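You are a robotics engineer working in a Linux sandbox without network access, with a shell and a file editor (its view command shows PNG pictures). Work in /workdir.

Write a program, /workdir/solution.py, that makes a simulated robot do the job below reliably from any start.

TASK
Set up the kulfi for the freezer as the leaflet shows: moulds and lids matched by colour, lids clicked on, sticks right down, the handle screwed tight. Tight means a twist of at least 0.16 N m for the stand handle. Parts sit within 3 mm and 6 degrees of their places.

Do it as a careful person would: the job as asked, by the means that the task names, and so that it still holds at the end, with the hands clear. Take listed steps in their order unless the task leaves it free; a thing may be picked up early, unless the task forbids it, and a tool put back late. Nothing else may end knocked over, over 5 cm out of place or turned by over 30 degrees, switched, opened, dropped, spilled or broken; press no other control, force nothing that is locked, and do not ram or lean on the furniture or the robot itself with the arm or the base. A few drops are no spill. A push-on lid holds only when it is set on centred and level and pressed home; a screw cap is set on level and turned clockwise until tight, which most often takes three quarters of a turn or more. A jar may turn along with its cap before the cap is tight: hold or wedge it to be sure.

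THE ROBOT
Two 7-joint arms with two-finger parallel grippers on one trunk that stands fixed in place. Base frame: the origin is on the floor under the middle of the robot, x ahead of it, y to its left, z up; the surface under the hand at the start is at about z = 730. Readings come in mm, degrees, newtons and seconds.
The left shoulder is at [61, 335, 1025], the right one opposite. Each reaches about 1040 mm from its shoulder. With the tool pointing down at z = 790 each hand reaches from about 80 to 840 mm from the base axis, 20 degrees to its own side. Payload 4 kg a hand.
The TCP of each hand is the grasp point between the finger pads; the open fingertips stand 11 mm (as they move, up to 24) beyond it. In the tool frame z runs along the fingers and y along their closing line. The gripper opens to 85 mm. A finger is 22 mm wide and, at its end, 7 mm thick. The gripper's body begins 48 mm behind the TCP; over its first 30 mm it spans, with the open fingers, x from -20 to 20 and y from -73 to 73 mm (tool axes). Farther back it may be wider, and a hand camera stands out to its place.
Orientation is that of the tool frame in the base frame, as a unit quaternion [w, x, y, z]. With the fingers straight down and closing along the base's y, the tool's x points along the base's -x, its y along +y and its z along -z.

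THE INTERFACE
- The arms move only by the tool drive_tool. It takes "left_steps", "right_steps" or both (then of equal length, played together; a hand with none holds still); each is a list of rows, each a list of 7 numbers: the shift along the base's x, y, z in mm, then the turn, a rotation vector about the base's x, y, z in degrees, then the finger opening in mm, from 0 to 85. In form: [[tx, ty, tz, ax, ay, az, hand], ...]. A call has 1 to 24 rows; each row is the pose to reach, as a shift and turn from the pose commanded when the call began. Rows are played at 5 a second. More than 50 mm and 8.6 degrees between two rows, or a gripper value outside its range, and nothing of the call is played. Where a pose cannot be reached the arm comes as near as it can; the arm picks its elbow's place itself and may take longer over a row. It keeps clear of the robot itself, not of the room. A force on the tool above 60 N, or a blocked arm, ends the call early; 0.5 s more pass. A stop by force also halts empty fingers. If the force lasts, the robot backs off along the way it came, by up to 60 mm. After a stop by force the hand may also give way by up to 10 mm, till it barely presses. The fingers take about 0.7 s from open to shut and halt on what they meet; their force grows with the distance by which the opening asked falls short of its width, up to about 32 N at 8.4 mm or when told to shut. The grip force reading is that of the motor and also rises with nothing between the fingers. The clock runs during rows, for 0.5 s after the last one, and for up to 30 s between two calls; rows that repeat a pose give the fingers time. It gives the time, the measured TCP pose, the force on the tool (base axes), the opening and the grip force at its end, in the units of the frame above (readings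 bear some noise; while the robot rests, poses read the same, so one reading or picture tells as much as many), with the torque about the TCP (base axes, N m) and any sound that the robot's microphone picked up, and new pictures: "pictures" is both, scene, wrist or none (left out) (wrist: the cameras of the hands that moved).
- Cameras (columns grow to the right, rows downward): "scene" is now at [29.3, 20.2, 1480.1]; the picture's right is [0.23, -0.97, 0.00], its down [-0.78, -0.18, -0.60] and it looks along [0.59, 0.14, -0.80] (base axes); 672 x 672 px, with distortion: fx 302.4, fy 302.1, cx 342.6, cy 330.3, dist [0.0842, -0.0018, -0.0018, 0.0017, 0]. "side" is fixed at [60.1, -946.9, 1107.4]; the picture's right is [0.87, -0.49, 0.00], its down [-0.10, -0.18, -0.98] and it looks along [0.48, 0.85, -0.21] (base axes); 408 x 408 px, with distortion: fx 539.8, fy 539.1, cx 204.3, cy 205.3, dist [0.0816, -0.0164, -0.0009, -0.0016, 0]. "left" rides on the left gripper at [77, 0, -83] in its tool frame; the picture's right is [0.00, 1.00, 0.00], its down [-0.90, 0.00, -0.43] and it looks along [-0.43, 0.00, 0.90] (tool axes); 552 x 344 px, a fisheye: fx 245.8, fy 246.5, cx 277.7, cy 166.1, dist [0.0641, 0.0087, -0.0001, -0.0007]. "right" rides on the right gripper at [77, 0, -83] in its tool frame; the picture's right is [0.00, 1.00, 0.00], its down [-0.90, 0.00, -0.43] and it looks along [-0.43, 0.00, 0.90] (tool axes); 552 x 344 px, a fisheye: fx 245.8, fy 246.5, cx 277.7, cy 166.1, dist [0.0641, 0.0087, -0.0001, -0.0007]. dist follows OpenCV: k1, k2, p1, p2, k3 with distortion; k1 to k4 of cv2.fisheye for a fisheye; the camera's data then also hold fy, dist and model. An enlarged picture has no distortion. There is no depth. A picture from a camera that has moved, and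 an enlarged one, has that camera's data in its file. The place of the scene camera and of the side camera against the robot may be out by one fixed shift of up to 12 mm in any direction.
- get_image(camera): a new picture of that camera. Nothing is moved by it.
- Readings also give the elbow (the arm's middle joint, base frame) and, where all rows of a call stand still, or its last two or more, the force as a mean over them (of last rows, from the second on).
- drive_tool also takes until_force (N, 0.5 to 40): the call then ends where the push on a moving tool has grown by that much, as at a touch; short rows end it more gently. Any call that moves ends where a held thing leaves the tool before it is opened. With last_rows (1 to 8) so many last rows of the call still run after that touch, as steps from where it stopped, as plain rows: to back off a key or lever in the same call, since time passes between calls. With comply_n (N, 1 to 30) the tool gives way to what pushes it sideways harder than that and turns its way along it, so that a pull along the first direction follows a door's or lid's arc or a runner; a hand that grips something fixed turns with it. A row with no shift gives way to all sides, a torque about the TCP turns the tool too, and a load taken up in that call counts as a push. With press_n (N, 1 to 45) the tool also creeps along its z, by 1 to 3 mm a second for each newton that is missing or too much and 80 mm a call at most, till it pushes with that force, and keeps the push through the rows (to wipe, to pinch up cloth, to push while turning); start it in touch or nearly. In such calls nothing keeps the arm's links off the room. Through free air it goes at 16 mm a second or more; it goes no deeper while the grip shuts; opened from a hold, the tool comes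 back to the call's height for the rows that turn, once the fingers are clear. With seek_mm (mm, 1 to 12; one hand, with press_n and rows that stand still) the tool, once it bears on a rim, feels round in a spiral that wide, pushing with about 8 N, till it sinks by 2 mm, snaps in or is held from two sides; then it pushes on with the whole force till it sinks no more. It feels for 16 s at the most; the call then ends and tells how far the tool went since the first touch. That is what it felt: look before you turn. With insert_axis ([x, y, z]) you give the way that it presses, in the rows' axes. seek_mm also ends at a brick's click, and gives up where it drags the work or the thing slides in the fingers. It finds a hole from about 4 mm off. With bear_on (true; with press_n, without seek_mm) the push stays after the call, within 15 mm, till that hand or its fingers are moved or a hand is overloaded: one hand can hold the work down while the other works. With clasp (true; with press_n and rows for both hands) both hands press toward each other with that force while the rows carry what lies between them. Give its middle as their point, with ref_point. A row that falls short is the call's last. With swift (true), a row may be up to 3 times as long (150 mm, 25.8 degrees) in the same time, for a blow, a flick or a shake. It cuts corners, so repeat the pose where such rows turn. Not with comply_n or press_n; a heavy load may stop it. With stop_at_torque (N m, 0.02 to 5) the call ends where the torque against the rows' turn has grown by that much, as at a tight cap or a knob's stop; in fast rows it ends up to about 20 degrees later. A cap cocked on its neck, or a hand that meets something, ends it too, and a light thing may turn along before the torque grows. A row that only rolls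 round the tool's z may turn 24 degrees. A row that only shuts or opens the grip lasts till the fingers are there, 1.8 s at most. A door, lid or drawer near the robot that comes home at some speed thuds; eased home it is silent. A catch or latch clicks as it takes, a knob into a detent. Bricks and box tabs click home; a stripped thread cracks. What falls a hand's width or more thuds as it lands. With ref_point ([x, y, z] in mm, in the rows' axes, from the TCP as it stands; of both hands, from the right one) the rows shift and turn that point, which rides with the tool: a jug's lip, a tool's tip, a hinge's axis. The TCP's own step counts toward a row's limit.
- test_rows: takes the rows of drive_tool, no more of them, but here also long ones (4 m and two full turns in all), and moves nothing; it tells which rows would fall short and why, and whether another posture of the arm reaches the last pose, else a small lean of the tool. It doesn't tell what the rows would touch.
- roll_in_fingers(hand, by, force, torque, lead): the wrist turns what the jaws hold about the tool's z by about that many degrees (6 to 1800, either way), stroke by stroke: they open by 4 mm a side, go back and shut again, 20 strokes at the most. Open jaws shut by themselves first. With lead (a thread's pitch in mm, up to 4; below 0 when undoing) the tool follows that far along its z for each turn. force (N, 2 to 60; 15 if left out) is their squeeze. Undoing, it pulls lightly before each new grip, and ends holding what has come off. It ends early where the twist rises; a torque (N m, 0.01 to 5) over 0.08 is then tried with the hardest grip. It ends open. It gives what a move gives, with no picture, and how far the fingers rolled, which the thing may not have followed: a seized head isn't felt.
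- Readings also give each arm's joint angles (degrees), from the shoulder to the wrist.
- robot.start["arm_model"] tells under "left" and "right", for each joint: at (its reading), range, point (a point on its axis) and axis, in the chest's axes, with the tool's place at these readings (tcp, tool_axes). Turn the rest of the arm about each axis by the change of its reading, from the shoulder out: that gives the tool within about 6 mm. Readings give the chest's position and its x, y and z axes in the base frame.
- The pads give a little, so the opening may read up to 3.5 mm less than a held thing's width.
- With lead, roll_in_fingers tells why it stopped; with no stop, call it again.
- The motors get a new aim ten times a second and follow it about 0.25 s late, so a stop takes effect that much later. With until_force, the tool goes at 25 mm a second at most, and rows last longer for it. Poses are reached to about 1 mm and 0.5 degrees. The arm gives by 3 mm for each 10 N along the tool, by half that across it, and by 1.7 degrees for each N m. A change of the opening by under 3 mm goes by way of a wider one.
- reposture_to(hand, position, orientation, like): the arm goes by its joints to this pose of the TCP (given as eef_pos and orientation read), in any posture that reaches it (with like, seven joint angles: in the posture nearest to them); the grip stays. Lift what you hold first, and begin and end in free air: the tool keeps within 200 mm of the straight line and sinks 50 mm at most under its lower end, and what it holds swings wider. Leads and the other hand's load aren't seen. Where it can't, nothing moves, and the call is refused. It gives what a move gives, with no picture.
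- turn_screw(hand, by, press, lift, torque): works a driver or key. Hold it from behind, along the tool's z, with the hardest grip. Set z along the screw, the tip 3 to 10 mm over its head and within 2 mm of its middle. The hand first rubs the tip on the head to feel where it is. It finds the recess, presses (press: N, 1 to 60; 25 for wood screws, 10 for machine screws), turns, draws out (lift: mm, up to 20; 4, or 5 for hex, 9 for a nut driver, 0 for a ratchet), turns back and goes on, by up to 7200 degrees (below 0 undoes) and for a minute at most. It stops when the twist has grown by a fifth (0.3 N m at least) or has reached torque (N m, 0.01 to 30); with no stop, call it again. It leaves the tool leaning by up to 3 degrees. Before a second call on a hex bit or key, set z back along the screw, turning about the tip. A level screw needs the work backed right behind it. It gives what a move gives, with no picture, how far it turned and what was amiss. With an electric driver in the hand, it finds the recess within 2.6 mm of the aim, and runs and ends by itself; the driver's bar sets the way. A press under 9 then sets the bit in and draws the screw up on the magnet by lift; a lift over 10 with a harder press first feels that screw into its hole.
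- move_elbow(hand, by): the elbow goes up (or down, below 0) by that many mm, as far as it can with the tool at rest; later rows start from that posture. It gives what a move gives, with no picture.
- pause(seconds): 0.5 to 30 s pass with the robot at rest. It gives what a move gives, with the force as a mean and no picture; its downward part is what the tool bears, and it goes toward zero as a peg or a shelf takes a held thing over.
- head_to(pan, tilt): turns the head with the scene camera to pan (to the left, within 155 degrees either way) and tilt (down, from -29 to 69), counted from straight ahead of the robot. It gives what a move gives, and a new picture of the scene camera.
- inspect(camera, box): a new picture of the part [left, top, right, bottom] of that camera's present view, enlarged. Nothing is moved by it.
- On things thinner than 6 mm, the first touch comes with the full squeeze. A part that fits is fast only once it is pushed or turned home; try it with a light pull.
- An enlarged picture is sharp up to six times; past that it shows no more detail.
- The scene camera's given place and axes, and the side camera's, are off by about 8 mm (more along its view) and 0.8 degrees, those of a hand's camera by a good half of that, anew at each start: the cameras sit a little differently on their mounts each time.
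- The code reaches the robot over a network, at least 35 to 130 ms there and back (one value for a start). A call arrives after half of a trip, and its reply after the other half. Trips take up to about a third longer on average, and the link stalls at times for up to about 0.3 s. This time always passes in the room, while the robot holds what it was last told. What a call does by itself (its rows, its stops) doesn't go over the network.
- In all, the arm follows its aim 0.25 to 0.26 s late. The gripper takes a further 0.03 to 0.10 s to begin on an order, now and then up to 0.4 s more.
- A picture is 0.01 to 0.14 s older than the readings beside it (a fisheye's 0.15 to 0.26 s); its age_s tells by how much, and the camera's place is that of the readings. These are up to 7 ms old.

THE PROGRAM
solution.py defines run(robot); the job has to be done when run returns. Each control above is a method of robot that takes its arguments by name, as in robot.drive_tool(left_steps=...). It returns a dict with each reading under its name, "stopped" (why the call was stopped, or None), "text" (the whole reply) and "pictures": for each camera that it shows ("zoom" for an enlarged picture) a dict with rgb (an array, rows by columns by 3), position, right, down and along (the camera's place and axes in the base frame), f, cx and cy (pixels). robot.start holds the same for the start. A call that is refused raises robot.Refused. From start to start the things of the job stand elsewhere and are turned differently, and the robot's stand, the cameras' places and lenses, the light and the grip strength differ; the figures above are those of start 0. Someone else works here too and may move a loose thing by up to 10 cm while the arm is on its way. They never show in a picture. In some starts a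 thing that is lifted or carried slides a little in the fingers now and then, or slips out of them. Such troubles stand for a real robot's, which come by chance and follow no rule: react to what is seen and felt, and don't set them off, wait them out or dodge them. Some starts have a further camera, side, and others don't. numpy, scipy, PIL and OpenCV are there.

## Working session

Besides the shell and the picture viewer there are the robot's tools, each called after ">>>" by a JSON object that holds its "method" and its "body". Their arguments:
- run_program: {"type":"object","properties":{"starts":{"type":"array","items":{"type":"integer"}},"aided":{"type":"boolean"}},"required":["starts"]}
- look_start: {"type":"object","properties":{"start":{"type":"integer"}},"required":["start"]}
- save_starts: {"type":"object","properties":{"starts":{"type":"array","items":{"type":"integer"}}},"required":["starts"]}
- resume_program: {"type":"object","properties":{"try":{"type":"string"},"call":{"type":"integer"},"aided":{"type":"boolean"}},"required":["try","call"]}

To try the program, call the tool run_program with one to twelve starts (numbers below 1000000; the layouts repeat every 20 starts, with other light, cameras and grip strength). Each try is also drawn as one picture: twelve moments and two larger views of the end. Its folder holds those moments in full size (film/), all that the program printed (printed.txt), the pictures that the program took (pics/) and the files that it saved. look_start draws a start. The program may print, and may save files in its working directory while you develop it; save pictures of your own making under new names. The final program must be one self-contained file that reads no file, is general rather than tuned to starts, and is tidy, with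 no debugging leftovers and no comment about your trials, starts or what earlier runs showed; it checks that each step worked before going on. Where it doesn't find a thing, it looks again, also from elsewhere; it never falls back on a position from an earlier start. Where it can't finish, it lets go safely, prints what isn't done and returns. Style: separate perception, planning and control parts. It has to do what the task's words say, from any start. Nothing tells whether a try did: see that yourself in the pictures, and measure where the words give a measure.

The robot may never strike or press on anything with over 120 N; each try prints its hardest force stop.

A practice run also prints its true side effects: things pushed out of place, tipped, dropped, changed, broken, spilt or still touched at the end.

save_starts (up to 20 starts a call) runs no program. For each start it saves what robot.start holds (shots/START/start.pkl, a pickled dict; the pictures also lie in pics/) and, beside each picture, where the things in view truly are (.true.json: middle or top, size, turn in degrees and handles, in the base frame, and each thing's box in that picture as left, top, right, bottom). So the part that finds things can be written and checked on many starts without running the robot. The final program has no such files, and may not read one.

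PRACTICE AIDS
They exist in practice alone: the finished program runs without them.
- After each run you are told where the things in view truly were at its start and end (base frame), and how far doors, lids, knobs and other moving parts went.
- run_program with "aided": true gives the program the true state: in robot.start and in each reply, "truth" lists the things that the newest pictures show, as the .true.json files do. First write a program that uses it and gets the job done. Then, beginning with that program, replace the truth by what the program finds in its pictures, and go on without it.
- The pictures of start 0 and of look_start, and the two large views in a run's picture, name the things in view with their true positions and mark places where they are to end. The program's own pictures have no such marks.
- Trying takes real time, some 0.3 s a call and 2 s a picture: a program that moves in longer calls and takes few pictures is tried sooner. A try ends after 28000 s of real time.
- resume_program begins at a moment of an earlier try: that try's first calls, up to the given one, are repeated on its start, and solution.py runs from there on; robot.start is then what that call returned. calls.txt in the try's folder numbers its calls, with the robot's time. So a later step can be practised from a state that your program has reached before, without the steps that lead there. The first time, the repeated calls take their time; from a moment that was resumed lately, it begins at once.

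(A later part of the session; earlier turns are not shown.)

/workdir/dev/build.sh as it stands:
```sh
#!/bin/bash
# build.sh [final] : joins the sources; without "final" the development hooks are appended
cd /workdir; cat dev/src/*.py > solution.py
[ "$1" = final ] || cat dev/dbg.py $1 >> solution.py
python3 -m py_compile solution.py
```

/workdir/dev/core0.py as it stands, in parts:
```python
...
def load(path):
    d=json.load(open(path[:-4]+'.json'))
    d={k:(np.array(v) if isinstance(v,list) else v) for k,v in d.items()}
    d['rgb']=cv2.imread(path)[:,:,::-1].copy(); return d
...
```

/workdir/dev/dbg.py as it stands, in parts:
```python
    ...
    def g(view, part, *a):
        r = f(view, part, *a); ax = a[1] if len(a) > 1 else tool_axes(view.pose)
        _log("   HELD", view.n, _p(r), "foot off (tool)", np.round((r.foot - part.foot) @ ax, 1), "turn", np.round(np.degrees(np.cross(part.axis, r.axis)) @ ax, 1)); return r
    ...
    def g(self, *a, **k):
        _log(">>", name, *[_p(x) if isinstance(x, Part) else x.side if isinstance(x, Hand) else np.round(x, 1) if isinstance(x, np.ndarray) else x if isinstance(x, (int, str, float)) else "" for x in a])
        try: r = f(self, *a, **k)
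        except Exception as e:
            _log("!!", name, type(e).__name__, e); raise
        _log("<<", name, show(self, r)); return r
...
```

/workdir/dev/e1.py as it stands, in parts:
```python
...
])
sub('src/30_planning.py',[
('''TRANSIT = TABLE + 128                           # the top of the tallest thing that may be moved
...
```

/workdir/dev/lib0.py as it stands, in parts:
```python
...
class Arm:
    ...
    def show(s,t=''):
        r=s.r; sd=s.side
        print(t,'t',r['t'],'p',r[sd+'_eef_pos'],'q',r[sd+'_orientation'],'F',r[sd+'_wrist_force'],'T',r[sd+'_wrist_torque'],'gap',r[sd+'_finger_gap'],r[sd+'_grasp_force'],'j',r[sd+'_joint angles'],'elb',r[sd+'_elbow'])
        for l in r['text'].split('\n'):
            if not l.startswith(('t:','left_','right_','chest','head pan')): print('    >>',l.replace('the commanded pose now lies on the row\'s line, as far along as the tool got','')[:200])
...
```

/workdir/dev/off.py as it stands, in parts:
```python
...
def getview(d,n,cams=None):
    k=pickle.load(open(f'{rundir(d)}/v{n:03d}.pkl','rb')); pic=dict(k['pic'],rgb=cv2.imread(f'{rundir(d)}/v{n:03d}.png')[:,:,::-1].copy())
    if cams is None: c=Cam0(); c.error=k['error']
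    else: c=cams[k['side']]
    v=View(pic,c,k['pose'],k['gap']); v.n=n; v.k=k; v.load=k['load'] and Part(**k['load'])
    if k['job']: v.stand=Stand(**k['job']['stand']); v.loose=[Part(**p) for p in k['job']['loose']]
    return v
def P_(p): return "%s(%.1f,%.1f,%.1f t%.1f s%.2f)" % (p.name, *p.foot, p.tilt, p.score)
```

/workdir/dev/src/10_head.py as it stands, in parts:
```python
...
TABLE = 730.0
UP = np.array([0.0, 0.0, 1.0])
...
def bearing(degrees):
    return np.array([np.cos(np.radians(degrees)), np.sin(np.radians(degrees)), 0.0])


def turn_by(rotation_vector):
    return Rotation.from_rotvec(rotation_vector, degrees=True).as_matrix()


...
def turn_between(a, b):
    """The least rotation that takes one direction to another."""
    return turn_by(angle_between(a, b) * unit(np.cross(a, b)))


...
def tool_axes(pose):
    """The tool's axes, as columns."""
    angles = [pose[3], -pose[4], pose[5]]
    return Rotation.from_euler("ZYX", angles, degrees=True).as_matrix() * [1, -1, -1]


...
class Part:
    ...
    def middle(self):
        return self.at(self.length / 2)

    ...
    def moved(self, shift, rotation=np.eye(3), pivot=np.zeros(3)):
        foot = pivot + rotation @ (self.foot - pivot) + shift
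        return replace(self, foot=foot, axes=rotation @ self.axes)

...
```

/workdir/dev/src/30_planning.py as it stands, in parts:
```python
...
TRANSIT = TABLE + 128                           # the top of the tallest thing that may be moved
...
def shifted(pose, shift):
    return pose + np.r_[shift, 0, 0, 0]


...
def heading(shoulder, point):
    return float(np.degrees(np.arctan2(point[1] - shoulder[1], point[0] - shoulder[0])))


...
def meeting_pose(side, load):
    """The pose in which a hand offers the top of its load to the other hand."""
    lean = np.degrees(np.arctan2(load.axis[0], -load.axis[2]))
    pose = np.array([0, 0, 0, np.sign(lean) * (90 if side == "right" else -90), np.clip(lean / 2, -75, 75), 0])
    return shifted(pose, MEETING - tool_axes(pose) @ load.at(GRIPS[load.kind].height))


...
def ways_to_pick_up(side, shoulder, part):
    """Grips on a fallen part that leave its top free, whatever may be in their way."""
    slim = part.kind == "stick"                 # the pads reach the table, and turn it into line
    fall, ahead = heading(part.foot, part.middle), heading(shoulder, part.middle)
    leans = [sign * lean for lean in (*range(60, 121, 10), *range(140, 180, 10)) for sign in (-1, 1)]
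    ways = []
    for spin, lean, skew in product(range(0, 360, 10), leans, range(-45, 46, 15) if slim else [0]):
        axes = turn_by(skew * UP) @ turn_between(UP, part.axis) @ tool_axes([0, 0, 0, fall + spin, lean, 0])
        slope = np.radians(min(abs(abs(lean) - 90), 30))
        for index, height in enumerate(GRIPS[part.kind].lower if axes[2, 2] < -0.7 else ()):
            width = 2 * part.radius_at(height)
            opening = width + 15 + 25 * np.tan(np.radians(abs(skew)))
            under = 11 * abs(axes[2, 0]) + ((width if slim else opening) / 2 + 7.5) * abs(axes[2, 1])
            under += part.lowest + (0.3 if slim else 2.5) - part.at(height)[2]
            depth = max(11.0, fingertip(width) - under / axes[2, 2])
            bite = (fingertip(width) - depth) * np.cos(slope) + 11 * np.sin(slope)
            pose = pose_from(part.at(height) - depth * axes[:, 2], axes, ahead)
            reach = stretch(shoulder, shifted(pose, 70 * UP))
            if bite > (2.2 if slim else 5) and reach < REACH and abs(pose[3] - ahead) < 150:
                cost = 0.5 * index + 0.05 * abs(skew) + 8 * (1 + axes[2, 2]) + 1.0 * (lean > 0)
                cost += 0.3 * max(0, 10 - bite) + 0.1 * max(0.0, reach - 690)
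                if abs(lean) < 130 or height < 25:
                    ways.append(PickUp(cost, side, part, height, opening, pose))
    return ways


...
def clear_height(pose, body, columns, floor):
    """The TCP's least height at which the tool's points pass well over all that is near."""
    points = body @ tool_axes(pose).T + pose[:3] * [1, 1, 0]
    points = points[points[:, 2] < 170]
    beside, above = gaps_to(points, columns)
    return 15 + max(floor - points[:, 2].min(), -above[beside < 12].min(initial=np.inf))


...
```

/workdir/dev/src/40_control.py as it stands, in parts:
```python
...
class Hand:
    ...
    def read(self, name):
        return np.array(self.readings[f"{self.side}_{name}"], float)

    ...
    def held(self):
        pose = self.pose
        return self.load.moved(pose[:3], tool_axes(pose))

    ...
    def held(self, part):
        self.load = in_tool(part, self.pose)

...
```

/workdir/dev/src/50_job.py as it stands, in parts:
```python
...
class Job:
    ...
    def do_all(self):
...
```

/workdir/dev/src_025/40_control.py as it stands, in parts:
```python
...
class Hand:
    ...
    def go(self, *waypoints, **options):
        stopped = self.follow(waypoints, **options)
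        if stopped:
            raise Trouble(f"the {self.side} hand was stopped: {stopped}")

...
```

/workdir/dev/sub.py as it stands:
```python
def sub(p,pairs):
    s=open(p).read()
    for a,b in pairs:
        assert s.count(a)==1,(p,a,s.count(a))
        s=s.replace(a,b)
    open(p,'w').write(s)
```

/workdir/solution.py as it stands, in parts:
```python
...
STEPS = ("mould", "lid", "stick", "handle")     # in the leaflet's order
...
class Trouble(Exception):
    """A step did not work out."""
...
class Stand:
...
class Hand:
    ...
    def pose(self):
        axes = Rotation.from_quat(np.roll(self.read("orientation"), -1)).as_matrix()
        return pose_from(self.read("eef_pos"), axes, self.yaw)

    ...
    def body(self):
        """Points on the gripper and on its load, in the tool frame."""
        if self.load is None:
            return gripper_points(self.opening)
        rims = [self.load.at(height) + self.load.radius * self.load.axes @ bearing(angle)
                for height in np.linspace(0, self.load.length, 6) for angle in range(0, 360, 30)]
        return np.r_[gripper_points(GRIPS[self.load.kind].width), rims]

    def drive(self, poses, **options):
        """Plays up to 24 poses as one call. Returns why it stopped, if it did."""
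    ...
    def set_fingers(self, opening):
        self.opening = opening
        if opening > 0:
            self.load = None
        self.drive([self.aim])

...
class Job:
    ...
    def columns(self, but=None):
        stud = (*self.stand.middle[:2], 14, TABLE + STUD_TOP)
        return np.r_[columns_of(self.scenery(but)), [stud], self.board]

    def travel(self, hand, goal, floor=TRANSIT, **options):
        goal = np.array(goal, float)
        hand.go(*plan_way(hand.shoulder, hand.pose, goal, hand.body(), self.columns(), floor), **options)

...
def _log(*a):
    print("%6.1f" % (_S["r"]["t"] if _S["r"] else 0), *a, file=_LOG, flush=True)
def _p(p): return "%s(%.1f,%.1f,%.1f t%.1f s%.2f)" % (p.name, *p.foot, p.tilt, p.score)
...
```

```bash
        """Looks at the whole table with both hands and finds everything anew."""
        views = []
        for side in SIDES:
            hand = self.take_turn(side)
            hand.opening = 85.0
            for station in STATIONS[side]:
                self.travel(hand, shifted(station, SIDESTEPS[self.mishaps % len(SIDESTEPS)]), rest=SETTLE)
                views.append(hand.look())
            if side not in self.calibrated:
                self.calibrate(hand, views)
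        find_stand(views, self.stand, SEARCH_AREA)
        fit_stand(views, self.stand, windows=(5, 3, 2.5))
        self.board = find_board(views, self.stand, SEARCH_AREA)
        before, self.loose = self.loose, find_standing(views, self.stand, self.board, SEARCH_AREA)
        if self.mishaps:
            for part in self.loose:
                part.stray = all(other.stray or apart(other.foot, part.foot) > 6 for other in before)
            self.find_missing(views)

    def find_missing(self, views):
        """Looks for the parts of the step at hand that were not found standing."""
        kind = self.stand.wants()[0].kind
        wanted = [part for part in self.stand.wants() if part.kind == kind]
        missing = Counter(part.name for part in wanted) - Counter(part.name for part in self.loose)
        views = sorted(views, key=lambda view: apart(view.pose, self.stand.middle))
        for name in missing.elements():
            colour = next(part.colour for part in wanted if part.name == name)
            likely = [replace(seat.moved(rise * UP), colour=colour) for seat in wanted for rise in (0, 10)]
            part = find_fallen(views, likely, SEARCH_AREA, self.scenery(), self.board)
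            if part is not None:
                self.loose.append(replace(part, stray=True))

    def look_round(self, hand, centre, radius):
        """Pictures of a ball from three sides."""
        views, target = [], np.r_[centre[:2], TABLE + SEATS["ring"]]
        for distance, lean, spin in ((290, 5, 70), (250, 10, 0), (290, 5, -70)):
            pose = plan_look(hand.shoulder, hand.camera, target, distance, lean, spin)
            if pose is not None and clearance(pose, hand.body(), self.columns()) > 15:
                self.travel(hand, pose, rest=SETTLE)
                views.append(hand.look(centre, radius))
        return views

    def calibrate(self, hand, views):
        """Finds how the hand's camera sits on its mount, from the stand seen in several ways."""
        if not self.calibrated:
            find_stand(views, self.stand, SEARCH_AREA)
        views = [view for view in views if view.camera is hand.camera]
        views += self.look_round(hand, self.stand.middle + SEATS["ring"] * UP, 115)
        if not fit_stand(views, self.stand, calibrate=True, windows=(30, 20, 12, 6, 3, 2.5)):
            hand.camera.error = np.zeros(6)
            raise Trouble(f"the {hand.side} camera does not make out the stand")
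        self.calibrated.add(hand.side)

    def refind_stand(self, hand):
        """Looks for the stand from higher up, round where it last was."""
        rings = self.stand.middle + SEATS["ring"] * UP
        lean = int(max(hand.pose[4], 20))
        pose = plan_look(hand.shoulder, hand.camera, rings + 50 * bearing(180), 400, lean, 0)
        self.travel(hand, STATIONS[hand.side][-1] if pose is None else pose, rest=SETTLE)
        view = hand.look(size=300)
        span = np.arange(-220, 221, 2.5)
        find_stand([view], self.stand, grid(rings[0] + span, rings[1] + span))
        fit_stand([view], self.stand)

    def examine(self, part):
        """Looks closely at a part that has moved. Returns it as it is seen to stand or lie."""
        hand = self.take_turn(min(SIDES, key=lambda side: apart(self.shoulders[side], part.middle)))
        hand.opening = 85.0
        views, others = self.look_round(hand, part.middle, 95), self.scenery(part)
        seen = None
        if views and part.tilt < 10 and part.foot[2] < TABLE + 10:
            seen = fit_standing(views, part, others)
        if views and (seen is None or seen.score < 0.65):
            span = np.arange(-80, 81, 2.5)
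            seen = find_fallen(views, [part], grid(part.middle[0] + span, part.middle[1] + span), others, self.board)
        if seen is None:
            raise Trouble(f"the {part.name} cannot be made out")
        self.loose.remove(part)
        self.loose.append(replace(seen, stray=False))
        return self.loose[-1]

    # ---- taking a part -----------------------------------------------------------------

    def pick(self, hand, part, yaw, lean):
        """Takes a standing part by its top."""
        others = self.scenery(part)
        hand.opening = GRIPS[part.kind].wide
        self.travel(hand, hover_pose(part, yaw, lean, 48), rest=SETTLE)
        view = hand.look(part.at(0.85 * part.length), 55)
        seen = fit_standing([view], find_near(view, part, others, hidden_below(part), 14), others)
        if seen.score < 0.5:
            raise Trouble(f"the {part.name} is no longer where it was seen")
        self.grasp(hand, seen, yaw, lean)
        self.loose.remove(part)
        if part.kind != "lid":
            hand.go(shifted(hand.aim, (RACK_HEIGHT + 5) * way_out(seen)), step=7)

    def grasp(self, hand, part, yaw, lean):
        hand.go(hover_pose(part, yaw, lean, 36), grip_pose(part, yaw, lean), step=10, until_force=6)
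        hand.close_on(part, GRIPS[part.kind].height, GRIPS[part.kind].width)

    def pick_up(self, hand, way):
        """Takes a fallen part so that its top is left free."""
        hand.opening = way.opening
        self.travel(hand, shifted(way.pose, 45 * UP))
        hand.go(shifted(way.pose, 8 * UP), step=10, until_force=5)
        if hand.follow([shifted(way.pose, -3 * (way.part.kind == "stick") * UP)], step=1.5, until_force=3):
            hand.drive([shifted(hand.pose, 0.5 * UP)] * 2)
        hand.close_on(way.part, way.height, 2 * way.part.radius_at(way.height))
        hand.go(shifted(hand.aim, 30 * UP), step=7)

    def hand_over(self, giver, taker, lean):
        """Passes a part on, so that the other hand has it by its top."""
        self.travel(giver, meeting_pose(giver.side, giver.load), rest=SETTLE)
        part, grip = giver.held, GRIPS[giver.load.kind]
        taker.opening = grip.wide
        self.travel(taker, hover_pose(part, 0, lean, 130))
        taker.go(hover_pose(part, 0, lean, 55), step=25, rest=SETTLE)
        view = taker.look(part.at(0.7 * part.length), 65)
        axes = tool_axes(giver.pose)
        seen = find_held(view, part, giver.pose[:3] + 15 * axes[:, 2], axes, ())
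        self.grasp(taker, seen if seen.score > 0.5 else part, 0, lean)
        taker.source = (Part(part.kind, part.colour, np.r_[giver.source[0].middle[:2], TABLE]), PARKS[taker.side])
        giver.set_fingers(giver.gap + 14)
        giver.back_off(90)
        self.take_turn(taker.side)

    def put_back(self, hand):
        """Sets the load down where it was taken from."""
        home, pose = hand.source
        self.travel(hand, placing_pose(hand.shoulder, pose, hand.load, home.foot + (RACK_HEIGHT + 6) * UP, home.axis))
        hand.lower(home.foot[2])
        if home.kind != "lid" and home.tilt < 10 and hand.held.foot[2] > home.foot[2] + 20:
            hand.press(6, seek_mm=5)
            hand.lower(home.foot[2])
        hand.let_go()

    # ---- putting it in -----------------------------------------------------------------

    def measure_load(self, hand, view):
        """Measures how the load sits in the fingers. Returns how far its foot was off."""
        before, height = hand.held, GRIPS[hand.load.kind].height
        if before.kind == "stick":
            slid = before.moved(-find_slide(view, before) * before.axis)
            held = find_tip(hand.look(slid.foot, 48), slid, slid.at(height))
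        else:
            held = find_held(view, before, before.at(height), tool_axes(hand.pose), self.scenery())
        if held.score > (0.3 if before.kind == "stick" else 0.5):
            hand.held = held
        return float(np.linalg.norm(hand.held.foot - before.foot))

    def measure_seat(self, hand, view, slot):
        """The load as it would be when seated, or None if its place does not show."""
        kind = hand.load.kind
        if kind in ("mould", "handle"):
            return self.stand.seat(kind, slot) if fit_stand([view], self.stand, [hand.held]) else None
        fit_stand([view], self.stand, [hand.held])
        seat = self.stand.seat(kind, slot)
        if kind == "stick":
            view = hand.look((hand.held.foot + seat.at(GRIPS[kind].entry)) / 2, 48)
        mark = find_seated(view, self.stand, STEPS[STEPS.index(kind) - 1], slot, [*self.loose, hand.held])
        return replace(seat, foot=np.r_[mark.foot[:2], seat.foot[2]]) if mark.score > 0.6 else None

    def sight(self, hand, slot, pose):
        """Stops short of the seat to measure both it and the load. Returns the load as seated."""
        kind, grip = hand.load.kind, GRIPS[hand.load.kind]
        for _ in range(5):
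            seat = self.stand.seat(kind, slot)
            post = placing_pose(hand.shoulder, pose, hand.load,
                                seat.at(grip.entry + 22) - grip.standoff * bearing(pose[3]))
            post[2] = max(post[2], clear_height(post, hand.body(), self.columns(), TRANSIT - 15))
            self.travel(hand, post, rest=SETTLE)
            view = hand.look(size=330)
            off = self.measure_load(hand, view)
            seat = self.measure_seat(hand, view, slot)
            if seat is None:
                self.refind_stand(hand)
            elif off < 4:
                return seat
        raise Trouble(f"the place for the {hand.load.name} cannot be made out")

    def insert(self, hand, seat, pose, feel):
        """Lowers the load into its seat. Returns whether it got right down."""
        grip = GRIPS[seat.kind]
        entry = seat.at(grip.entry + 4)
        hand.heard_snap = False
        above = placing_pose(hand.shoulder, pose, hand.load, entry)
        self.travel(hand, shifted(above, 18 * UP), floor=TABLE + RACK_HEIGHT, step=25)
        if not hand.follow([above], step=5, until_force=4):
            hand.trim(entry, 1.2 if seat.kind == "mould" else 0.7)

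        def proud():
            return hand.held.foot[2] - seat.foot[2]

        touched = hand.lower(seat.foot[2])
        if seat.kind == "lid":
            if touched and not hand.heard_snap:
                hand.press(15, **({"seek_mm": 3} if feel else {}))
            if touched and not hand.heard_snap and proud() < 7:
                hand.press(21)
            return hand.heard_snap
        allowed = 8 if seat.kind == "handle" else 4
        if feel and allowed < proud() < grip.entry + 3:
            hand.press(9, seek_mm=4)
            touched = hand.lower(seat.foot[2])
        if seat.kind == "stick" and touched and allowed <= proud() < 22:
            hand.press(9)                       # so deep in, only the mould's bottom can stop it
            return True
        return touched and -3.5 < proud() < allowed

    def put_in(self, hand, slot, pose):
        kind = hand.load.kind
        for attempt in range(4):
            seat = self.sight(hand, slot, pose)
            if self.insert(hand, seat, pose, feel=attempt > 1):
                break
        else:
            raise Trouble(f"the {seat.name} does not go into its place")
        if kind == "handle":
            self.screw(hand)
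            self.stand.has_handle = True
        else:
            self.stand.slots[slot].append(kind)
        self.mishaps = 0
        hand.let_go()

    # ---- the handle --------------------------------------------------------------------

    def screw(self, hand):
        """Turns the handle, which is held on the stud, clockwise in strokes till it is tight.

        The hand presses down while it turns, which keeps the stand from turning along.
        """
        grip, handle = GRIPS["handle"], self.stand.seat("handle", None)
        lean = hand.pose[4]
        level = grip_pose(hand.held, 0, lean)[2]
        ahead, stroke = heading(hand.shoulder, handle.foot), screw_stroke(hand.shoulder, handle, lean)
        first, last = ahead + stroke / 2, ahead - stroke / 2
        turned = 0.0
        while turned < 2700:
            start = hand.pose[3]
            stopped = hand.press(HOLD_DOWN, self.round_knob(hand, last, 8), stop_at_torque=0.22)
            turned += start - hand.pose[3]
            if stopped and self.tighten(hand, last - 25):
                return
            if hand.pose[3] < last + 15:
                hand.set_fingers(grip.loose)
                goal = at_height(grip_pose(handle, first, lean), level - turned / 360 * PITCH)
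                yaws = np.linspace(hand.pose[3], first, 14)[1:]
                hand.drive([at_height(grip_pose(handle, yaw, lean), goal[2]) for yaw in yaws] + [goal],
                           swift=True)
                hand.set_fingers(0)
                hand.held = handle.moved((hand.pose - grip_pose(handle, first, lean))[:3] * UP)
        raise Trouble("the handle does not come tight")

    def round_knob(self, hand, yaw, step):
        """Poses that take the hand round the handle's axis to this yaw."""
        start, axis = hand.aim, hand.held.at(GRIPS["handle"].height)
        count = min(24, int(np.ceil(abs(yaw - start[3]) / step)))
        return [np.r_[axis + turn_by(turn * UP) @ (start[:3] - axis), start[3] + turn, start[4:]]
                for turn in np.linspace(0, yaw - start[3], count + 1)[1:]]

    def tighten(self, hand, limit):
        """Turns on in small steps. Returns whether the twist got to TIGHT."""
        for _ in range(12):
            if hand.pose[3] < limit:
                break
            hand.press(HOLD_DOWN, self.round_knob(hand, hand.aim[3] - 2.5, 3) * 4)
            if hand.read("wrist_torque")[2] > TIGHT:
                return True
        return False

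    # ---- the whole ---------------------------------------------------------------------

    def transfer(self, parts):
        """Puts one of these standing parts in."""
        plan = plan_transfer(self.shoulders, self.stand, parts, self.columns, self.busy_side)
        if plan is None:
            raise Trouble(f"no {parts[0].kind} can be got at")
        hand = self.take_turn(plan.side)
        self.pick(hand, plan.part, plan.yaw, plan.lean)
        self.put_in(hand, plan.slot, plan.put)

    def rescue(self, part):
        """Puts a fallen part in: one hand picks it up, and the other takes it by its top."""
        plan = plan_rescue(self.shoulders, self.stand, part, self.columns(part))
        if plan is None:
            raise Trouble(f"the fallen {part.name} cannot be got at")
        way, put = plan
        giver, taker = self.take_turn(way.side), self.hands[put.side]
        self.loose.remove(part)
        self.pick_up(giver, way)
        self.hand_over(giver, taker, put.lean)
        self.put_in(taker, put.slot, put.put)

    def put_next_in(self):
        """Does one part of the first step that is not done. Parts that have moved come first."""
        kind = self.stand.wants()[0].kind
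        parts = [part for part in self.loose if part.kind == kind]
        if not parts:
            raise Trouble(f"no {kind} is in sight")
        stray = next((part for part in parts if part.stray), None)
        if stray is None:
            self.transfer(parts)
            return
        part = self.examine(stray)
        if part.tilt < FALLEN:
            self.transfer([part])
        else:
            self.rescue(part)

    def clear_hands(self):
        """Sets down what is held and parks both hands, an empty one first."""
        for hand in sorted(self.hands.values(), key=lambda hand: hand.load is not None):
            if hand.load is not None:
                self.put_back(hand)
            elif not hand.parked:
                if hand.opening == 0:
                    hand.set_fingers(min(85.0, hand.gap + 12))
                hand.back_off(40)
            if hand.wound_up:
                hand.follow([at_height(hand.pose, max(hand.pose[2], TRANSIT + 100)), PARKS[hand.side]])
                hand.unwind(PARKS[hand.side] * [1, 0.7, 1, 1, 1, 1])
            self.park(hand)

    def do_all(self):
        while self.stand.wants() and self.mishaps < PATIENCE:
            try:
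                if self.mishaps:
                    self.clear_hands()
                self.survey()
                while self.stand.wants():
                    self.put_next_in()
            except self.failures as trouble:
                print(f"Mishap: {trouble}")
                self.mishaps += 1
        try:
            self.clear_hands()
        except self.failures as trouble:
            print(f"Mishap: {trouble}")
        missing = Counter(part.name for part in self.stand.wants())
        print("Not done: " + ", ".join(f"{count} x {name}" for name, count in missing.items()) if missing else "Done.")


def run(robot):
    Job(robot).do_all()
E
python3 - <<'E'
import re
s=open('/workdir/dev/dbg.py').read()
s=s.replace('"stand_up", "recover", "put_back"','"pick_up", "hand_over", "clear_hands", "grasp", "put_back"')
s=s.replace('_run = run\n','''_wrap("examine", lambda s, r: _p(r) + " mid %s axis %s" % (r.middle, r.axis))
_plan_rescue = plan_rescue
def plan_rescue(*a):
    t = _tm.time(); r = _plan_rescue(*a)
    _log("   RESCUE", r and (r[0].side, "h", r[0].height, "open", round(r[0].opening), np.round(r[0].pose, 1), "cost", round(r[0].cost, 1), "axis(tool)", np.round(in_tool(r[0].part, r[0].pose).axis, 2), "slot", r[1].slot, "lean", r[1].lean), "%.0f s" % (_tm.time() - t)); return r
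_find_fallen = find_fallen
def find_fallen(*a):
    t = _tm.time(); _S["quiet"] = True; r = _find_fallen(*a); _S["quiet"] = False
    _log("   FALLEN", [v.n for v in a[0]], r and (_p(r), np.round(r.middle, 1), np.round(r.axis, 2)), "%.0f s" % (_tm.time() - t)); return r
_run = run
''')
s=s.replace('''    if len(parts) > 1: _log("   fit"''','''    if _S.get("quiet"): pass
    elif len(parts) > 1: _log("   fit"''')
s=s.replace('r = f(view, part, *a); ax = tool_axes(view.pose)','r = f(view, part, *a); ax = a[1] if len(a) > 1 else tool_axes(view.pose)')
open('/workdir/dev/dbg.py','w').write(s)
E
cat > t12.py <<'E'
exec(open('off.py').read())
sh={'left':np.array([61,335,1025.]),'right':np.array([61,-335,1025.])}
rng=np.random.default_rng(1)
for kind in STEPS:
  k=STEPS.index(kind)
  for trial in range(14):
    S=Stand(np.array([700,150,TABLE]),20.,[list(STEPS[:min(3,k+(j not in(0,3)))]) for j in range(6)])
    cols=columns_of([*S.frame(),*S.contents()])
    while 1:
        c=np.array([rng.uniform(520,800),rng.uniform(150,520) if kind in('mould','handle') else rng.uniform(-200,150),0])
        if apart(c,S.middle)>150: break
    az=rng.uniform(0,360); tilt={'mould':84.8,'lid':180,'stick':90,'handle':87.5}[kind]
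    p=Part(kind,S.seat(kind,0).colour,np.zeros(3),turn_by(tilt*bearing(az))); p=p.moved(c-p.middle); p=p.moved((TABLE-p.lowest)*UP)
    t=time.time(); r=plan_rescue(sh,S,p,cols)
    if r:
        w,put=r; load=in_tool(squared_up(w.part,w.pose,w.height),w.pose)
        print(kind,c[:2].round(),p.axis,w.side,'h',w.height,'open %.0f'%w.opening,w.pose.round(),'cost %.1f'%w.cost,'grip',load.at(w.height),'axis',load.axis,'lean',put.lean,'room %.0f'%room_at_meeting(w.side,load,2*p.radius_at(w.height),put.lean),'%.1fs'%(time.time()-t))
    else: print(kind,c[:2].round(),p.axis,None)
E
python3 t12.py
```

```text
def sub(p,pairs):
    s=open(p).read()
    for a,b in pairs:
        assert s.count(a)==1,(p,a,s.count(a))
        s=s.replace(a,b)
    open(p,'w').write(s)
mould [663. 502.] [ 0.78 -0.61  0.09] left h 40 open 48 [658. 506. 758. 142. -15.  -0.] cost 0.3 grip [ 0.    0.   11.77] axis [-0.98  0.    0.17] lean 20 room 18 0.8s
mould [639. 456.] [0.54 0.84 0.09] left h 40 open 48 [ 635.  450.  758. -123.  -15.    0.] cost 0.3 grip [-0.   -0.   11.77] axis [-0.98  0.    0.17] lean 20 room 18 0.8s
mould [731. 349.] [0.87 0.48 0.09] left h 40 open 48 [725. 346. 758.  29.  15.   0.] cost 1.3 grip [-0.   -0.   11.77] axis [ 0.98 -0.    0.17] lean 20 room 18 0.8s
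mould [593. 428.] [0.98 0.19 0.09] left h 40 open 48 [587. 426. 758.  11.  15.   0.] cost 1.3 grip [-0.   -0.   11.77] axis [ 0.98 -0.    0.17] lean 20 room 18 0.8s
mould [656. 513.] [-0.24 -0.97  0.09] left h 40 open 48 [658. 520. 758.  76. -15.   0.] cost 0.3 grip [ 0.   -0.   11.77] axis [-0.98 -0.    0.17] lean 20 room 18 0.8s
mould [723. 350.] [0.98 0.17 0.09] left h 40 open 48 [716. 349. 758.  10.  15.  -0.] cost 1.3 grip [ 0.    0.   11.77] axis [0.98 0.   0.17] lean 20 room 18 0.8s
mould [565. 509.] [-0.1   0.99  0.09] left h 40 open 48 [566. 502. 758. -84. -15.   0.] cost 0.3 grip [ 0.   -0.   11.77] axis [-0.98  0.    0.17] lean 20 room 18 0.8s
mould [552. 381.] [-0.98 -0.17  0.09] left h 40 open 48 [559. 382. 758.  10. -15.   0.] cost 0.3 grip [ 0.    0.   11.77] axis [-0.98  0.    0.17] lean 20 room 18 0.8s
mould [692. 489.] [ 0.25 -0.97  0.09] left h 40 open 48 [690. 496. 758. 104. -15.   0.] cost 0.3 grip [ 0.   -0.   11.77] axis [-0.98 -0.    0.17] lean 20 room 18 0.8s
mould [668. 320.] [ 0.38 -0.92  0.09] left h 40 open 48 [665. 326. 758. 112. -15.   0.] cost 0.3 grip [ 0.   -0.   11.77] axis [-0.98  0.    0.17] lean 20 room 18 0.8s
mould [700. 465.] [-0.55  0.83  0.09] left h 30 open 46 [708. 453. 757. -57.  -5.  -0.] cost 0.5 grip [ 0.    0.   11.37] axis [-1.  0.  0.] lean 20 room 21 0.8s
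mould [593. 461.] [-0.06  0.99  0.09] left h 40 open 48 [593. 454. 758. -87. -15.  -0.] cost 0.3 grip [ 0.   -0.   11.77] axis [-0.98 -0.    0.17] lean 20 room 18 0.8s
mould [663. 429.] [ 0.8  -0.6   0.09] left h 40 open 48 [657. 433. 758. 143. -15.   0.] cost 0.3 grip [ 0.    0.   11.77] axis [-0.98  0.    0.17] lean 20 room 18 0.8s
mould [749. 403.] [-0.97 -0.23  0.09] left h 30 open 46 [762. 406. 757.  13.   5.  -0.] cost 0.5 grip [-0.  -0.  11.3] axis [-0.98 -0.   -0.17] lean 20 room 15 0.8s
lid [ 574. -171.] [-0. -0. -1.] None
lid [ 652. -104.] [ 0. -0. -1.] None
lid [ 754. -101.] [ 0. -0. -1.] None
lid [ 790. -147.] [-0. -0. -1.] None
lid [771. -52.] [-0.  0. -1.] None
lid [527.  36.] [ 0.  0. -1.] None
lid [ 705. -114.] [-0. -0. -1.] None
lid [538.  89.] [ 0. -0. -1.] None
lid [625. -89.] [ 0. -0. -1.] None
lid [570. -61.] [-0.  0. -1.] None
lid [593. -53.] [ 0. -0. -1.] None
lid [697. -67.] [-0.  0. -1.] None
lid [703. -49.] [-0. -0. -1.] None
lid [616. -10.] [ 0. -0. -1.] None
stick [ 799. -115.] [1.   0.04 0.  ] right h 55 open 21 [ 798. -115.  756.    2.   20.   -0.] cost 2.7 grip [-0.    0.   24.93] axis [-0.94 -0.   -0.34] lean 10 room 21 5.4s
stick [ 540. -110.] [-1.   -0.08  0.  ] right h 55 open 21 [ 548. -109.  754.    5.    0.    0.] cost 2.2 grip [ 0.  -0.  21.1] axis [-1.  0. -0.] lean 10 room 32 5.5s
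stick [ 715. -155.] [ 0.7   0.71 -0.  ] right h 55 open 21 [ 710. -160.  754. -135.    0.   -0.] cost 2.2 grip [ 0.   0.  21.1] axis [-1. -0. -0.] lean 10 room 32 6.6s
stick [648.   5.] [-0.85 -0.53 -0.  ] right h 55 open 21 [651.   7. 756.  32.  10.   0.] cost 2.3 grip [ 0.  0. 23.] axis [-0.98  0.   -0.17] lean 10 room 27 6.9s
stick [723. -72.] [ 0.32  0.95 -0.  ] right h 55 open 21 [ 720.  -83.  756. -109.  -10.   -0.] cost 2.3 grip [-0. -0. 23.] axis [-0.98 -0.    0.17] lean 10 room 33 6.7s
stick [ 623. -162.] [ 0.96 -0.29  0.  ] right h 55 open 21 [ 616. -159.  754.  163.   -0.   -0.] cost 2.2 grip [ 0.   0.  21.1] axis [-1. -0.  0.] lean 10 room 32 4.9s
stick [599. -90.] [ 0.92  0.39 -0.  ] right h 55 open 21 [606. -87. 754.  23.   0.  -0.] cost 2.2 grip [ 0.  -0.  21.1] axis [-1.  0. -0.] lean 10 room 32 4.7s
stick [ 660. -173.] [0.07 1.   0.  ] right h 55 open 21 [ 660. -181.  754.  -94.   -0.    0.] cost 2.2 grip [ 0.   0.  21.1] axis [-1. -0. -0.] lean 10 room 32 4.0s
stick [ 580. -154.] [-0.04  1.   -0.  ] right h 55 open 21 [ 580. -161.  754.  -88.    0.    0.] cost 2.2 grip [ 0.   0.  21.1] axis [-1.  0. -0.] lean 10 room 32 4.6s
stick [740. -97.] [-0.99 -0.12  0.  ] right h 55 open 21 [743. -96. 756.   7.  10.   0.] cost 2.3 grip [-0.  0. 23.] axis [-0.98  0.   -0.17] lean 10 room 27 5.6s
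stick [ 667. -148.] [-0.22 -0.98  0.  ] right h 55 open 21 [ 666. -155.  754. -103.    0.    0.] cost 2.2 grip [-0.   0.  21.1] axis [-1. -0. -0.] lean 10 room 32 5.4s
stick [632. -97.] [-0.82 -0.57  0.  ] right h 55 open 21 [639. -92. 754.  35.   0.  -0.] cost 2.2 grip [ 0.  -0.  21.1] axis [-1. -0. -0.] lean 10 room 32 5.2s
stick [555.  57.] [ 0.92 -0.38  0.  ] right h 55 open 21 [548.  60. 754. 158.  -0.   0.] cost 2.2 grip [-0.   0.  21.1] axis [-1.  0. -0.] lean 10 room 32 5.1s
stick [ 630. -119.] [-0.84 -0.54  0.  ] right h 55 open 21 [ 636. -115.  754.   33.   -0.    0.] cost 2.2 grip [ 0.  -0.  21.1] axis [-1. -0. -0.] lean 10 room 32 3.7s
handle [629. 511.] [-0.71  0.71  0.04] left h 60 open 29 [631. 509. 758. -45. -12.  -0.] cost 0.2 grip [-0.    0.   14.69] axis [-0.98  0.    0.17] lean 35 room 24 0.4s
handle [714. 343.] [0.93 0.36 0.04] left h 60 open 29 [712. 342. 758.  21.  12.   0.] cost 1.2 grip [ 0.    0.   14.69] axis [0.98 0.   0.17] lean 35 room 24 0.4s
handle [631. 498.] [ 0.95 -0.3   0.04] left h 60 open 29 [629. 499. 758. 162. -12.  -0.] cost 0.2 grip [-0.    0.   14.69] axis [-0.98 -0.    0.17] lean 35 room 24 0.4s
handle [797. 431.] [0.77 0.64 0.04] left h 60 open 29 [ 795.  429.  758. -140.  -12.    0.] cost 0.4 grip [ 0.   -0.   14.69] axis [-0.98 -0.    0.17] lean 35 room 24 0.4s
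handle [627. 336.] [ 0.1  -0.99  0.04] left h 60 open 29 [627. 339. 758.  96. -12.  -0.] cost 0.2 grip [-0.   -0.   14.69] axis [-0.98 -0.    0.17] lean 35 room 24 0.4s
handle [658. 509.] [0.97 0.22 0.04] left h 60 open 29 [656. 509. 758.  13.  12.  -0.] cost 1.2 grip [ 0.    0.   14.69] axis [0.98 0.   0.17] lean 35 room 24 0.4s
handle [730. 314.] [ 0.97 -0.25  0.04] left h 60 open 29 [727. 314. 758. -15.  12.   0.] cost 1.2 grip [ 0.    0.   14.69] axis [ 0.98 -0.    0.17] lean 35 room 24 0.5s
handle [605. 520.] [1.   0.08 0.04] left h 60 open 29 [603. 519. 758.   4.  12.  -0.] cost 1.2 grip [ 0.    0.   14.69] axis [0.98 0.   0.17] lean 35 room 24 0.5s
handle [758. 374.] [-0.94 -0.34  0.04] left h 45 open 29 [769. 378. 757.  20.   7.   0.] cost 0.6 grip [ 0.   -0.   14.54] axis [-0.98 -0.   -0.17] lean 35 room 24 0.5s
handle [582. 358.] [0.65 0.76 0.04] right h 45 open 29 [567. 340. 758.  50.  32.  -0.] cost 2.8 grip [ 0.    0.   18.24] axis [0.87 0.   0.5 ] lean 10 room 47 0.5s
handle [742. 374.] [-0.76 -0.64  0.04] left h 45 open 29 [751. 382. 757.  40.   7.   0.] cost 0.6 grip [ 0.   -0.   14.54] axis [-0.98 -0.   -0.17] lean 35 room 24 0.5s
handle [725. 373.] [0.97 0.23 0.04] left h 60 open 29 [723. 372. 758.  14.  12.  -0.] cost 1.2 grip [ 0.   -0.   14.69] axis [ 0.98 -0.    0.17] lean 35 room 24 0.5s
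handle [541. 506.] [-0.25  0.97  0.04] left h 60 open 29 [542. 504. 758. -76. -12.   0.] cost 0.2 grip [-0.    0.   14.69] axis [-0.98 -0.    0.17] lean 35 room 24 0.5s
handle [737. 346.] [-0.64  0.76  0.04] left h 45 open 29 [744. 337. 757. -50.   7.   0.] cost 0.6 grip [-0.   -0.   14.54] axis [-0.98 -0.   -0.17] lean 35 room 24 0.5s
```

```bash
cd /workdir/dev; cat > e2.py <<'E'
from sub import sub
sub('src/30_planning.py',[
('''    fall, ahead = heading(part.foot, part.middle), heading(shoulder, part.middle)
''','''    down, ahead = heading(np.zeros(3), -UP @ part.axes), heading(shoulder, part.middle)
'''),
('''turn_by(skew * UP) @ turn_between(UP, part.axis) @ tool_axes([0, 0, 0, fall + spin, lean, 0])''',
'''turn_by(skew * UP) @ part.axes @ tool_axes([0, 0, 0, down + spin, lean, 0])'''),
])
E
python3 e2.py; sed -i 's/^for kind in STEPS:/for kind in ["lid"]:/' t12.py; python3 t12.py
```

```text
lid [607. -52.] [-0. -0. -1.] right h 5.5 open 63 [609. -53. 755. 158.  10.   0.] cost 0.1 grip [ 0.    0.   11.87] axis [-0.17  0.    0.98] lean 15 room 21 0.7s
lid [635.  -8.] [ 0. -0. -1.] right h 5.5 open 63 [636.  -9. 755. 140.  10.   0.] cost 0.1 grip [ 0.   -0.   11.87] axis [-0.17 -0.    0.98] lean 15 room 21 0.7s
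lid [731. -12.] [ 0.  0. -1.] right h 5.5 open 63 [728. -15. 756.  49.  20.   0.] cost 0.5 grip [-0.  -0.  13.4] axis [-0.34  0.    0.94] lean 15 room 21 0.7s
lid [741. -94.] [-0. -0. -1.] right h 5.5 open 63 [740. -96. 755.  53.  10.  -0.] cost 0.1 grip [ 0.    0.   11.87] axis [-0.17 -0.    0.98] lean 15 room 21 0.7s
lid [558. -59.] [ 0. -0. -1.] right h 5.5 open 63 [556. -58. 755. -37.  10.   0.] cost 0.1 grip [-0.    0.   11.87] axis [-0.17  0.    0.98] lean 15 room 21 0.7s
lid [599. -30.] [ 0.  0. -1.] right h 5.5 open 63 [598. -28. 755. -87.  10.   0.] cost 0.1 grip [ 0.   -0.   11.87] axis [-0.17  0.    0.98] lean 15 room 21 0.7s
lid [ 672. -103.] [ 0. -0. -1.] right h 5.5 open 63 [ 671. -101.  755.  -72.   10.    0.] cost 0.1 grip [ 0.   -0.   11.87] axis [-0.17  0.    0.98] lean 15 room 21 0.7s
lid [792. -19.] [ 0. -0. -1.] right h 5.5 open 63 [787. -21. 756.  22.  20.  -0.] cost 0.6 grip [-0.  -0.  13.4] axis [-0.34 -0.    0.94] lean 15 room 21 0.7s
lid [531. -15.] [-0. -0. -1.] right h 5.5 open 63 [530. -13. 755. -65.  10.  -0.] cost 0.1 grip [ 0.   -0.   11.87] axis [-0.17  0.    0.98] lean 15 room 21 0.7s
lid [537.  24.] [ 0.  0. -1.] right h 5.5 open 63 [539.  24. 755. 167.  10.  -0.] cost 0.1 grip [ 0.    0.   11.87] axis [-0.17  0.    0.98] lean 15 room 21 0.7s
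lid [ 686. -109.] [-0. -0. -1.] right h 5.5 open 63 [ 684. -108.  755.  -18.   10.   -0.] cost 0.1 grip [-0.   -0.   11.87] axis [-0.17 -0.    0.98] lean 15 room 21 0.7s
lid [663. -21.] [ 0.  0. -1.] right h 5.5 open 63 [661. -20. 755. -39.  10.   0.] cost 0.1 grip [ 0.   -0.   11.87] axis [-0.17  0.    0.98] lean 15 room 21 0.7s
lid [561.  87.] [ 0. -0. -1.] right h 5.5 open 63 [559.  87. 755.   6.  10.  -0.] cost 0.1 grip [ 0.    0.   11.87] axis [-0.17  0.    0.98] lean 15 room 21 0.7s
lid [ 740. -133.] [-0. -0. -1.] right h 5.5 open 63 [ 740. -135.  755.   69.   10.    0.] cost 0.1 grip [ 0.   -0.   11.87] axis [-0.17 -0.    0.98] lean 15 room 21 0.7s
```

```bash
cd /workdir/dev; cat > e3.py <<'E'
from sub import sub
sub('src/30_planning.py',[
('''                cost += 0.3 * max(0, 10 - bite) + 0.1 * max(0.0, reach - 690)
''','''                cost += 0.3 * max(0, 10 - bite) + 0.1 * max(0.0, reach - 690)
                cost += 0.004 * abs(pose[3] - ahead) + 0.04 * max(0, abs(lean) - 150)
'''),
])
E
python3 e3.py; cat > hook_drop.py <<'E'

# ---- drop test: a short job in which every part is let fall once ----
_SCRIPT = list(SCRIPT) if "SCRIPT" in globals() else ["mould", "lid", "stick", "handle"]
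_D = {"dropped": False, "rng": None}
_wants = Stand.wants
Stand.wants = lambda self: sorted(_wants(self), key=lambda p: p.kind != _SCRIPT[0].strip("-!")) if _SCRIPT else []
_wts = ways_to_seat
def ways_to_seat(shoulders, stand, kind, slot, columns):
    if kind in ("lid", "stick") and STEPS[STEPS.index(kind) - 1] not in stand.slots[slot]: return []
    return _wts(shoulders, stand, kind, slot, columns)
_put_in = Job.put_in
def _put_in2(self, hand, slot, pose):
    if _D["rng"] is None: _D["rng"] = np.random.default_rng(int(abs(hand.camera.offset[0] * 1e6 + self.stand.middle[0] * 1e3)))
    rng = _D["rng"]
    if not _D["dropped"] and not _SCRIPT[0].startswith("-"):
        _D["dropped"] = True
        f = rng.uniform(0.15, 0.9); goal = hand.pose + f * (pose - hand.pose)
        goal[0] = max(goal[0], 600)
        if _SCRIPT[0].endswith("!"): goal[4] = 70; goal[0] -= 40
        goal[2] = clear_height(goal, hand.body(), self.columns(), TRANSIT)
        self.travel(hand, goal)
        _log("   DROP", _p(hand.held))
        hand.set_fingers(hand.gap + 10); hand.drive([hand.aim] * 5)
        raise Trouble("dropped for the test")
    _put_in(self, hand, slot, pose)
    _SCRIPT.pop(0); _D["dropped"] = False
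Job.put_in = _put_in2
PATIENCE = 4
E
./build.sh dev/hook_drop.py; python3 -m pyflakes ../solution.py 2>/dev/null | head; cat sim0.py | head -80
```

```text
# dry run of planning with a fake robot that obeys rows; perception is bypassed
exec(open('/workdir/dev/off.py').read())
cams={'left':Cam0()}
V=[getview('018_start9',n,cams) for n in (1,2,3)]
S=Stand(TABLE*UP,0.); find_stand(V,S,SEARCH_AREA); fit_stand(V,S,calibrate=True,windows=(20,12,6,3,2.5))
B=find_board(V,S,SEARCH_AREA); L=find_standing(V,S,B,SEARCH_AREA); print(' '.join(map(P_,L)))
start=pickle.load(open('/workdir/shots/9/start.pkl','rb'))
class Fake:
    def __init__(s): s.start=start; s.r=dict(start); s.n=0; s.rows=0
    def drive_tool(s,left_steps=None,right_steps=None,**k):
        side='left' if left_steps else 'right'; rows=np.array(left_steps or right_steps); s.n+=1; s.rows+=len(rows)
        assert len(rows)<=24
        prev=np.zeros(6); m=3 if k.get('swift') else 1
        for r in rows:
            assert np.linalg.norm(r[:3]-prev[:3])<=50*m and (Rotation.from_rotvec(r[3:6],True)*Rotation.from_rotvec(prev[3:],True).inv()).magnitude()<=np.radians(8.6*m),(r,prev); prev=r[:6]
        r=rows[-1]; s.r[side+'_eef_pos']=list(np.array(s.r[side+'_eef_pos'])+r[:3])
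        s.r[side+'_orientation']=list(np.roll((Rotation.from_rotvec(r[3:6],True)*Rotation.from_quat(np.roll(s.r[side+'_orientation'],-1))).as_quat(),1))
        s.r[side+'_finger_gap']=r[6] if r[6]>0 else GRIPS[s.kind].width
        s.r['stopped']=None; s.r['heard']='snap'
        h=job.hands[side]; s.mx=max(getattr(s,'mx',0),stretch(h.shoulder,pose_from(s.r[side+'_eef_pos'],Rotation.from_quat(np.roll(s.r[side+'_orientation'],-1)).as_matrix(),0)))
        return dict(s.r)
    def inspect(s,camera,box): return {'pictures':{'zoom':V[0].picture}}
rb=Fake(); job=Job(rb); job.stand,job.loose,job.board=S,L,B
find_near=lambda v,p,*a,**k:p
fit=lambda v,ps,*a,**k:[replace(p,score=1) for p in ps]
for side in SIDES:
    h=job.take_turn(side); print(h.shoulder,h.pose,[plan_look(h.shoulder,h.camera,S.middle+50*UP,*a) for a in ((290,5,70),(250,10,0),(290,5,-70))])
_pt=plan_transfer
def plan_transfer(*a):
    t=time.time(); r=_pt(*a); print(P_(r.part),r.slot,r.side,round(r.cost,1),r.take,r.put,'%.1fs'%(time.time()-t),rb.n,rb.rows,round(getattr(rb,'mx',0))); rb.mx=0; return r
find_held=lambda v,p,*a:replace(p,score=1)
for kind in STEPS:
    rb.kind=kind
    try: job.do_step(kind)
    except Trouble as e: print(e)
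print(rb.n,rb.rows)
```

```bash
cd /workdir/dev; cat > sim1.py <<'E'
# dry run with a fake robot that obeys rows; perception is bypassed
exec(open('/workdir/dev/off.py').read())
v=getview('025_start29',13); S,L,B=v.stand,v.loose,v.k['job']['board']; S.slots=[[] for _ in range(6)]
print(len(L))
start=pickle.load(open('/workdir/shots/9/start.pkl','rb'))
class Fake:
    class Refused(Exception): pass
    def __init__(s): s.start=start; s.r=dict(start); s.n=0; s.rows=0; s.width=0
    def drive_tool(s,left_steps=None,right_steps=None,**k):
        side='left' if left_steps else 'right'; rows=np.array(left_steps or right_steps); s.n+=1; s.rows+=len(rows)
        assert len(rows)<=24
        prev=np.zeros(6); m=3 if k.get('swift') else 1
        for r in rows:
            assert np.linalg.norm(r[:3]-prev[:3])<=50*m and (Rotation.from_rotvec(r[3:6],True)*Rotation.from_rotvec(prev[3:],True).inv()).magnitude()<=np.radians(8.6*m),(r,prev); prev=r[:6]
        r=rows[-1]; s.r[side+'_eef_pos']=list(np.array(s.r[side+'_eef_pos'])+r[:3])
        s.r[side+'_orientation']=list(np.roll((Rotation.from_rotvec(r[3:6],True)*Rotation.from_quat(np.roll(s.r[side+'_orientation'],-1))).as_quat(),1))
        if r[6]>0: s.r[side+'_finger_gap']=r[6]
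        elif job.hands[side].load is None: s.r[side+'_finger_gap']=s.width
        s.r['stopped']=None; s.r['heard']='snap'; s.r[side+'_wrist_torque']=[0,0,.5]
        if 'stop_at_torque' in k: s.r['stopped']='torque'
        return dict(s.r)
    def inspect(s,camera,box): return {'pictures':{'zoom':v.picture}}
rb=Fake(); job=Job(rb); job.stand,job.loose,job.board=S,L,B
_co=Hand.close_on
def co(h,p,a,w): rb.width=w; _co(h,p,a,w)
Hand.close_on=co
def low(h,height): h.go(shifted(h.aim,(height-h.held.foot[2])*UP)); return True
Hand.lower=low
find_near=lambda v,p,*a,**k:p
fit=lambda v,ps,*a,**k:[replace(p,score=1) for p in ps]
find_held=find_tip=lambda v,p,*a:replace(p,score=1)
find_slide=lambda *a:0.
find_fallen=lambda v,l,*a:l[0]
Job.survey=lambda s:None
rng=np.random.default_rng(2)
for kind in STEPS:
    p=[p for p in L if p.kind==kind][0]; L.remove(p)
    tilt={'mould':84.8,'lid':178,'stick':90,'handle':87.5}[kind]
    p=replace(p,axes=turn_by(tilt*bearing(rng.uniform(0,360))),stray=True); p=p.moved((TABLE-p.lowest)*UP); L.append(p)
_ho=Job.hand_over
def ho(s,g,t,l):
    print('hand over',P_(g.held),g.pose,meeting_pose(g.side,g.load)); _ho(s,g,t,l); print('  ',t.pose,t.load.foot,t.load.axis)
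Job.hand_over=ho
job.do_all(); print(rb.n,rb.rows)
E
python3 sim1.py
```

```text
18
hand over green mould(651.0,468.5,772.6 t84.8 s0.87) [685.97 473.99 792.68   5.97  15.04 -10.32] [600.    48.47 951.53 -90.    50.     0.  ]
   [598.    -2.65 972.23 -23.86  18.75  53.99] [-43.     0.    78.48] [ 0.5  -0.   -0.87]
Mishap: no mould is in sightTraceback (most recent call last):
  File "/workdir/dev/sim1.py", line 44, in <module>
    job.do_all(); print(rb.n,rb.rows)
    ~~~~~~~~~~^^
  File "/workdir/dev/src/50_job.py", line 388, in do_all
    self.clear_hands()
    ~~~~~~~~~~~~~~~~^^
  File "/workdir/dev/src/50_job.py", line 381, in clear_hands
    hand.unwind(PARKS[hand.side] * [1, 0.7, 1, 1, 1, 1])
    ~~~~~~~~~~~^^^^^^^^^^^^^^^^^^^^^^^^^^^^^^^^^^^^^^^^^
  File "/workdir/dev/src/40_control.py", line 117, in unwind
    self.readings.update(self.robot.reposture_to(
                         ^^^^^^^^^^^^^^^^^^^^^^^
AttributeError: 'Fake' object has no attribute 'reposture_to'
```

```bash
cd /workdir/dev; sed -i 's/            if hand.wound_up:/            if self.mishaps and hand.wound_up:/' src/50_job.py; sed -i "s/getview('025_start29',13)/getview('025_start30',13)/" sim1.py; sed -i "s/^print(len(L))/print(len(L)); L+=[v.load.moved(np.array([560,500,TABLE])-v.load.foot)] if v.load else []/" sim1.py; python3 sim1.py
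```

```text
19
hand over green mould(680.6,414.7,772.6 t84.8 s0.89) [717.28 417.35 787.64   4.18  15.2    0.  ] [600.    44.26 948.   -90.    50.     0.  ]
   [598.31  -2.78 972.33 -19.66  15.76  52.75] [-36.35  -0.    81.94] [ 0.42  0.   -0.91]
hand over green lid(681.8,-234.5,779.3 t178.0 s0.95) [ 679.49 -234.85  785.66    7.39   11.97    0.35] [600.   -12.74 973.23 -90.   -75.     0.  ]
   [598.09  18.66 968.37  14.95  -1.29 -94.83] [-4.68  0.   24.86] [ 0.26 -0.   -0.97]
hand over stick(457.0,-187.4,763.0 t90.0 s0.88) [ 507.54 -165.85  781.1  -156.88    0.     -0.  ] [600.    53.81 941.79  90.   -45.     0.  ]
   [595.77  -6.41 976.41 -18.25  17.39  47.81] [-47.76  -0.   112.41] [ 0.42  0.   -0.91]
hand over handle(548.3,10.3,771.0 t87.5 s0.86) [579.33 -37.26 787.99 123.09 -12.5    0.  ] [600.   -48.79 947.95 -90.   -50.     0.  ]
   [596.89   8.88 977.45  11.6    9.58 -50.97] [-28.21  -0.   117.29] [ 0.26  0.   -0.97]
Done.
252 1843
```

```bash
cd /workdir/dev; sed -i 's/^_SCRIPT = .*/_SCRIPT = ["mould", "-mould", "lid!", "lid", "stick", "handle"]/' hook_drop.py; ./build.sh dev/hook_drop.py
```

```text
(no output)
```

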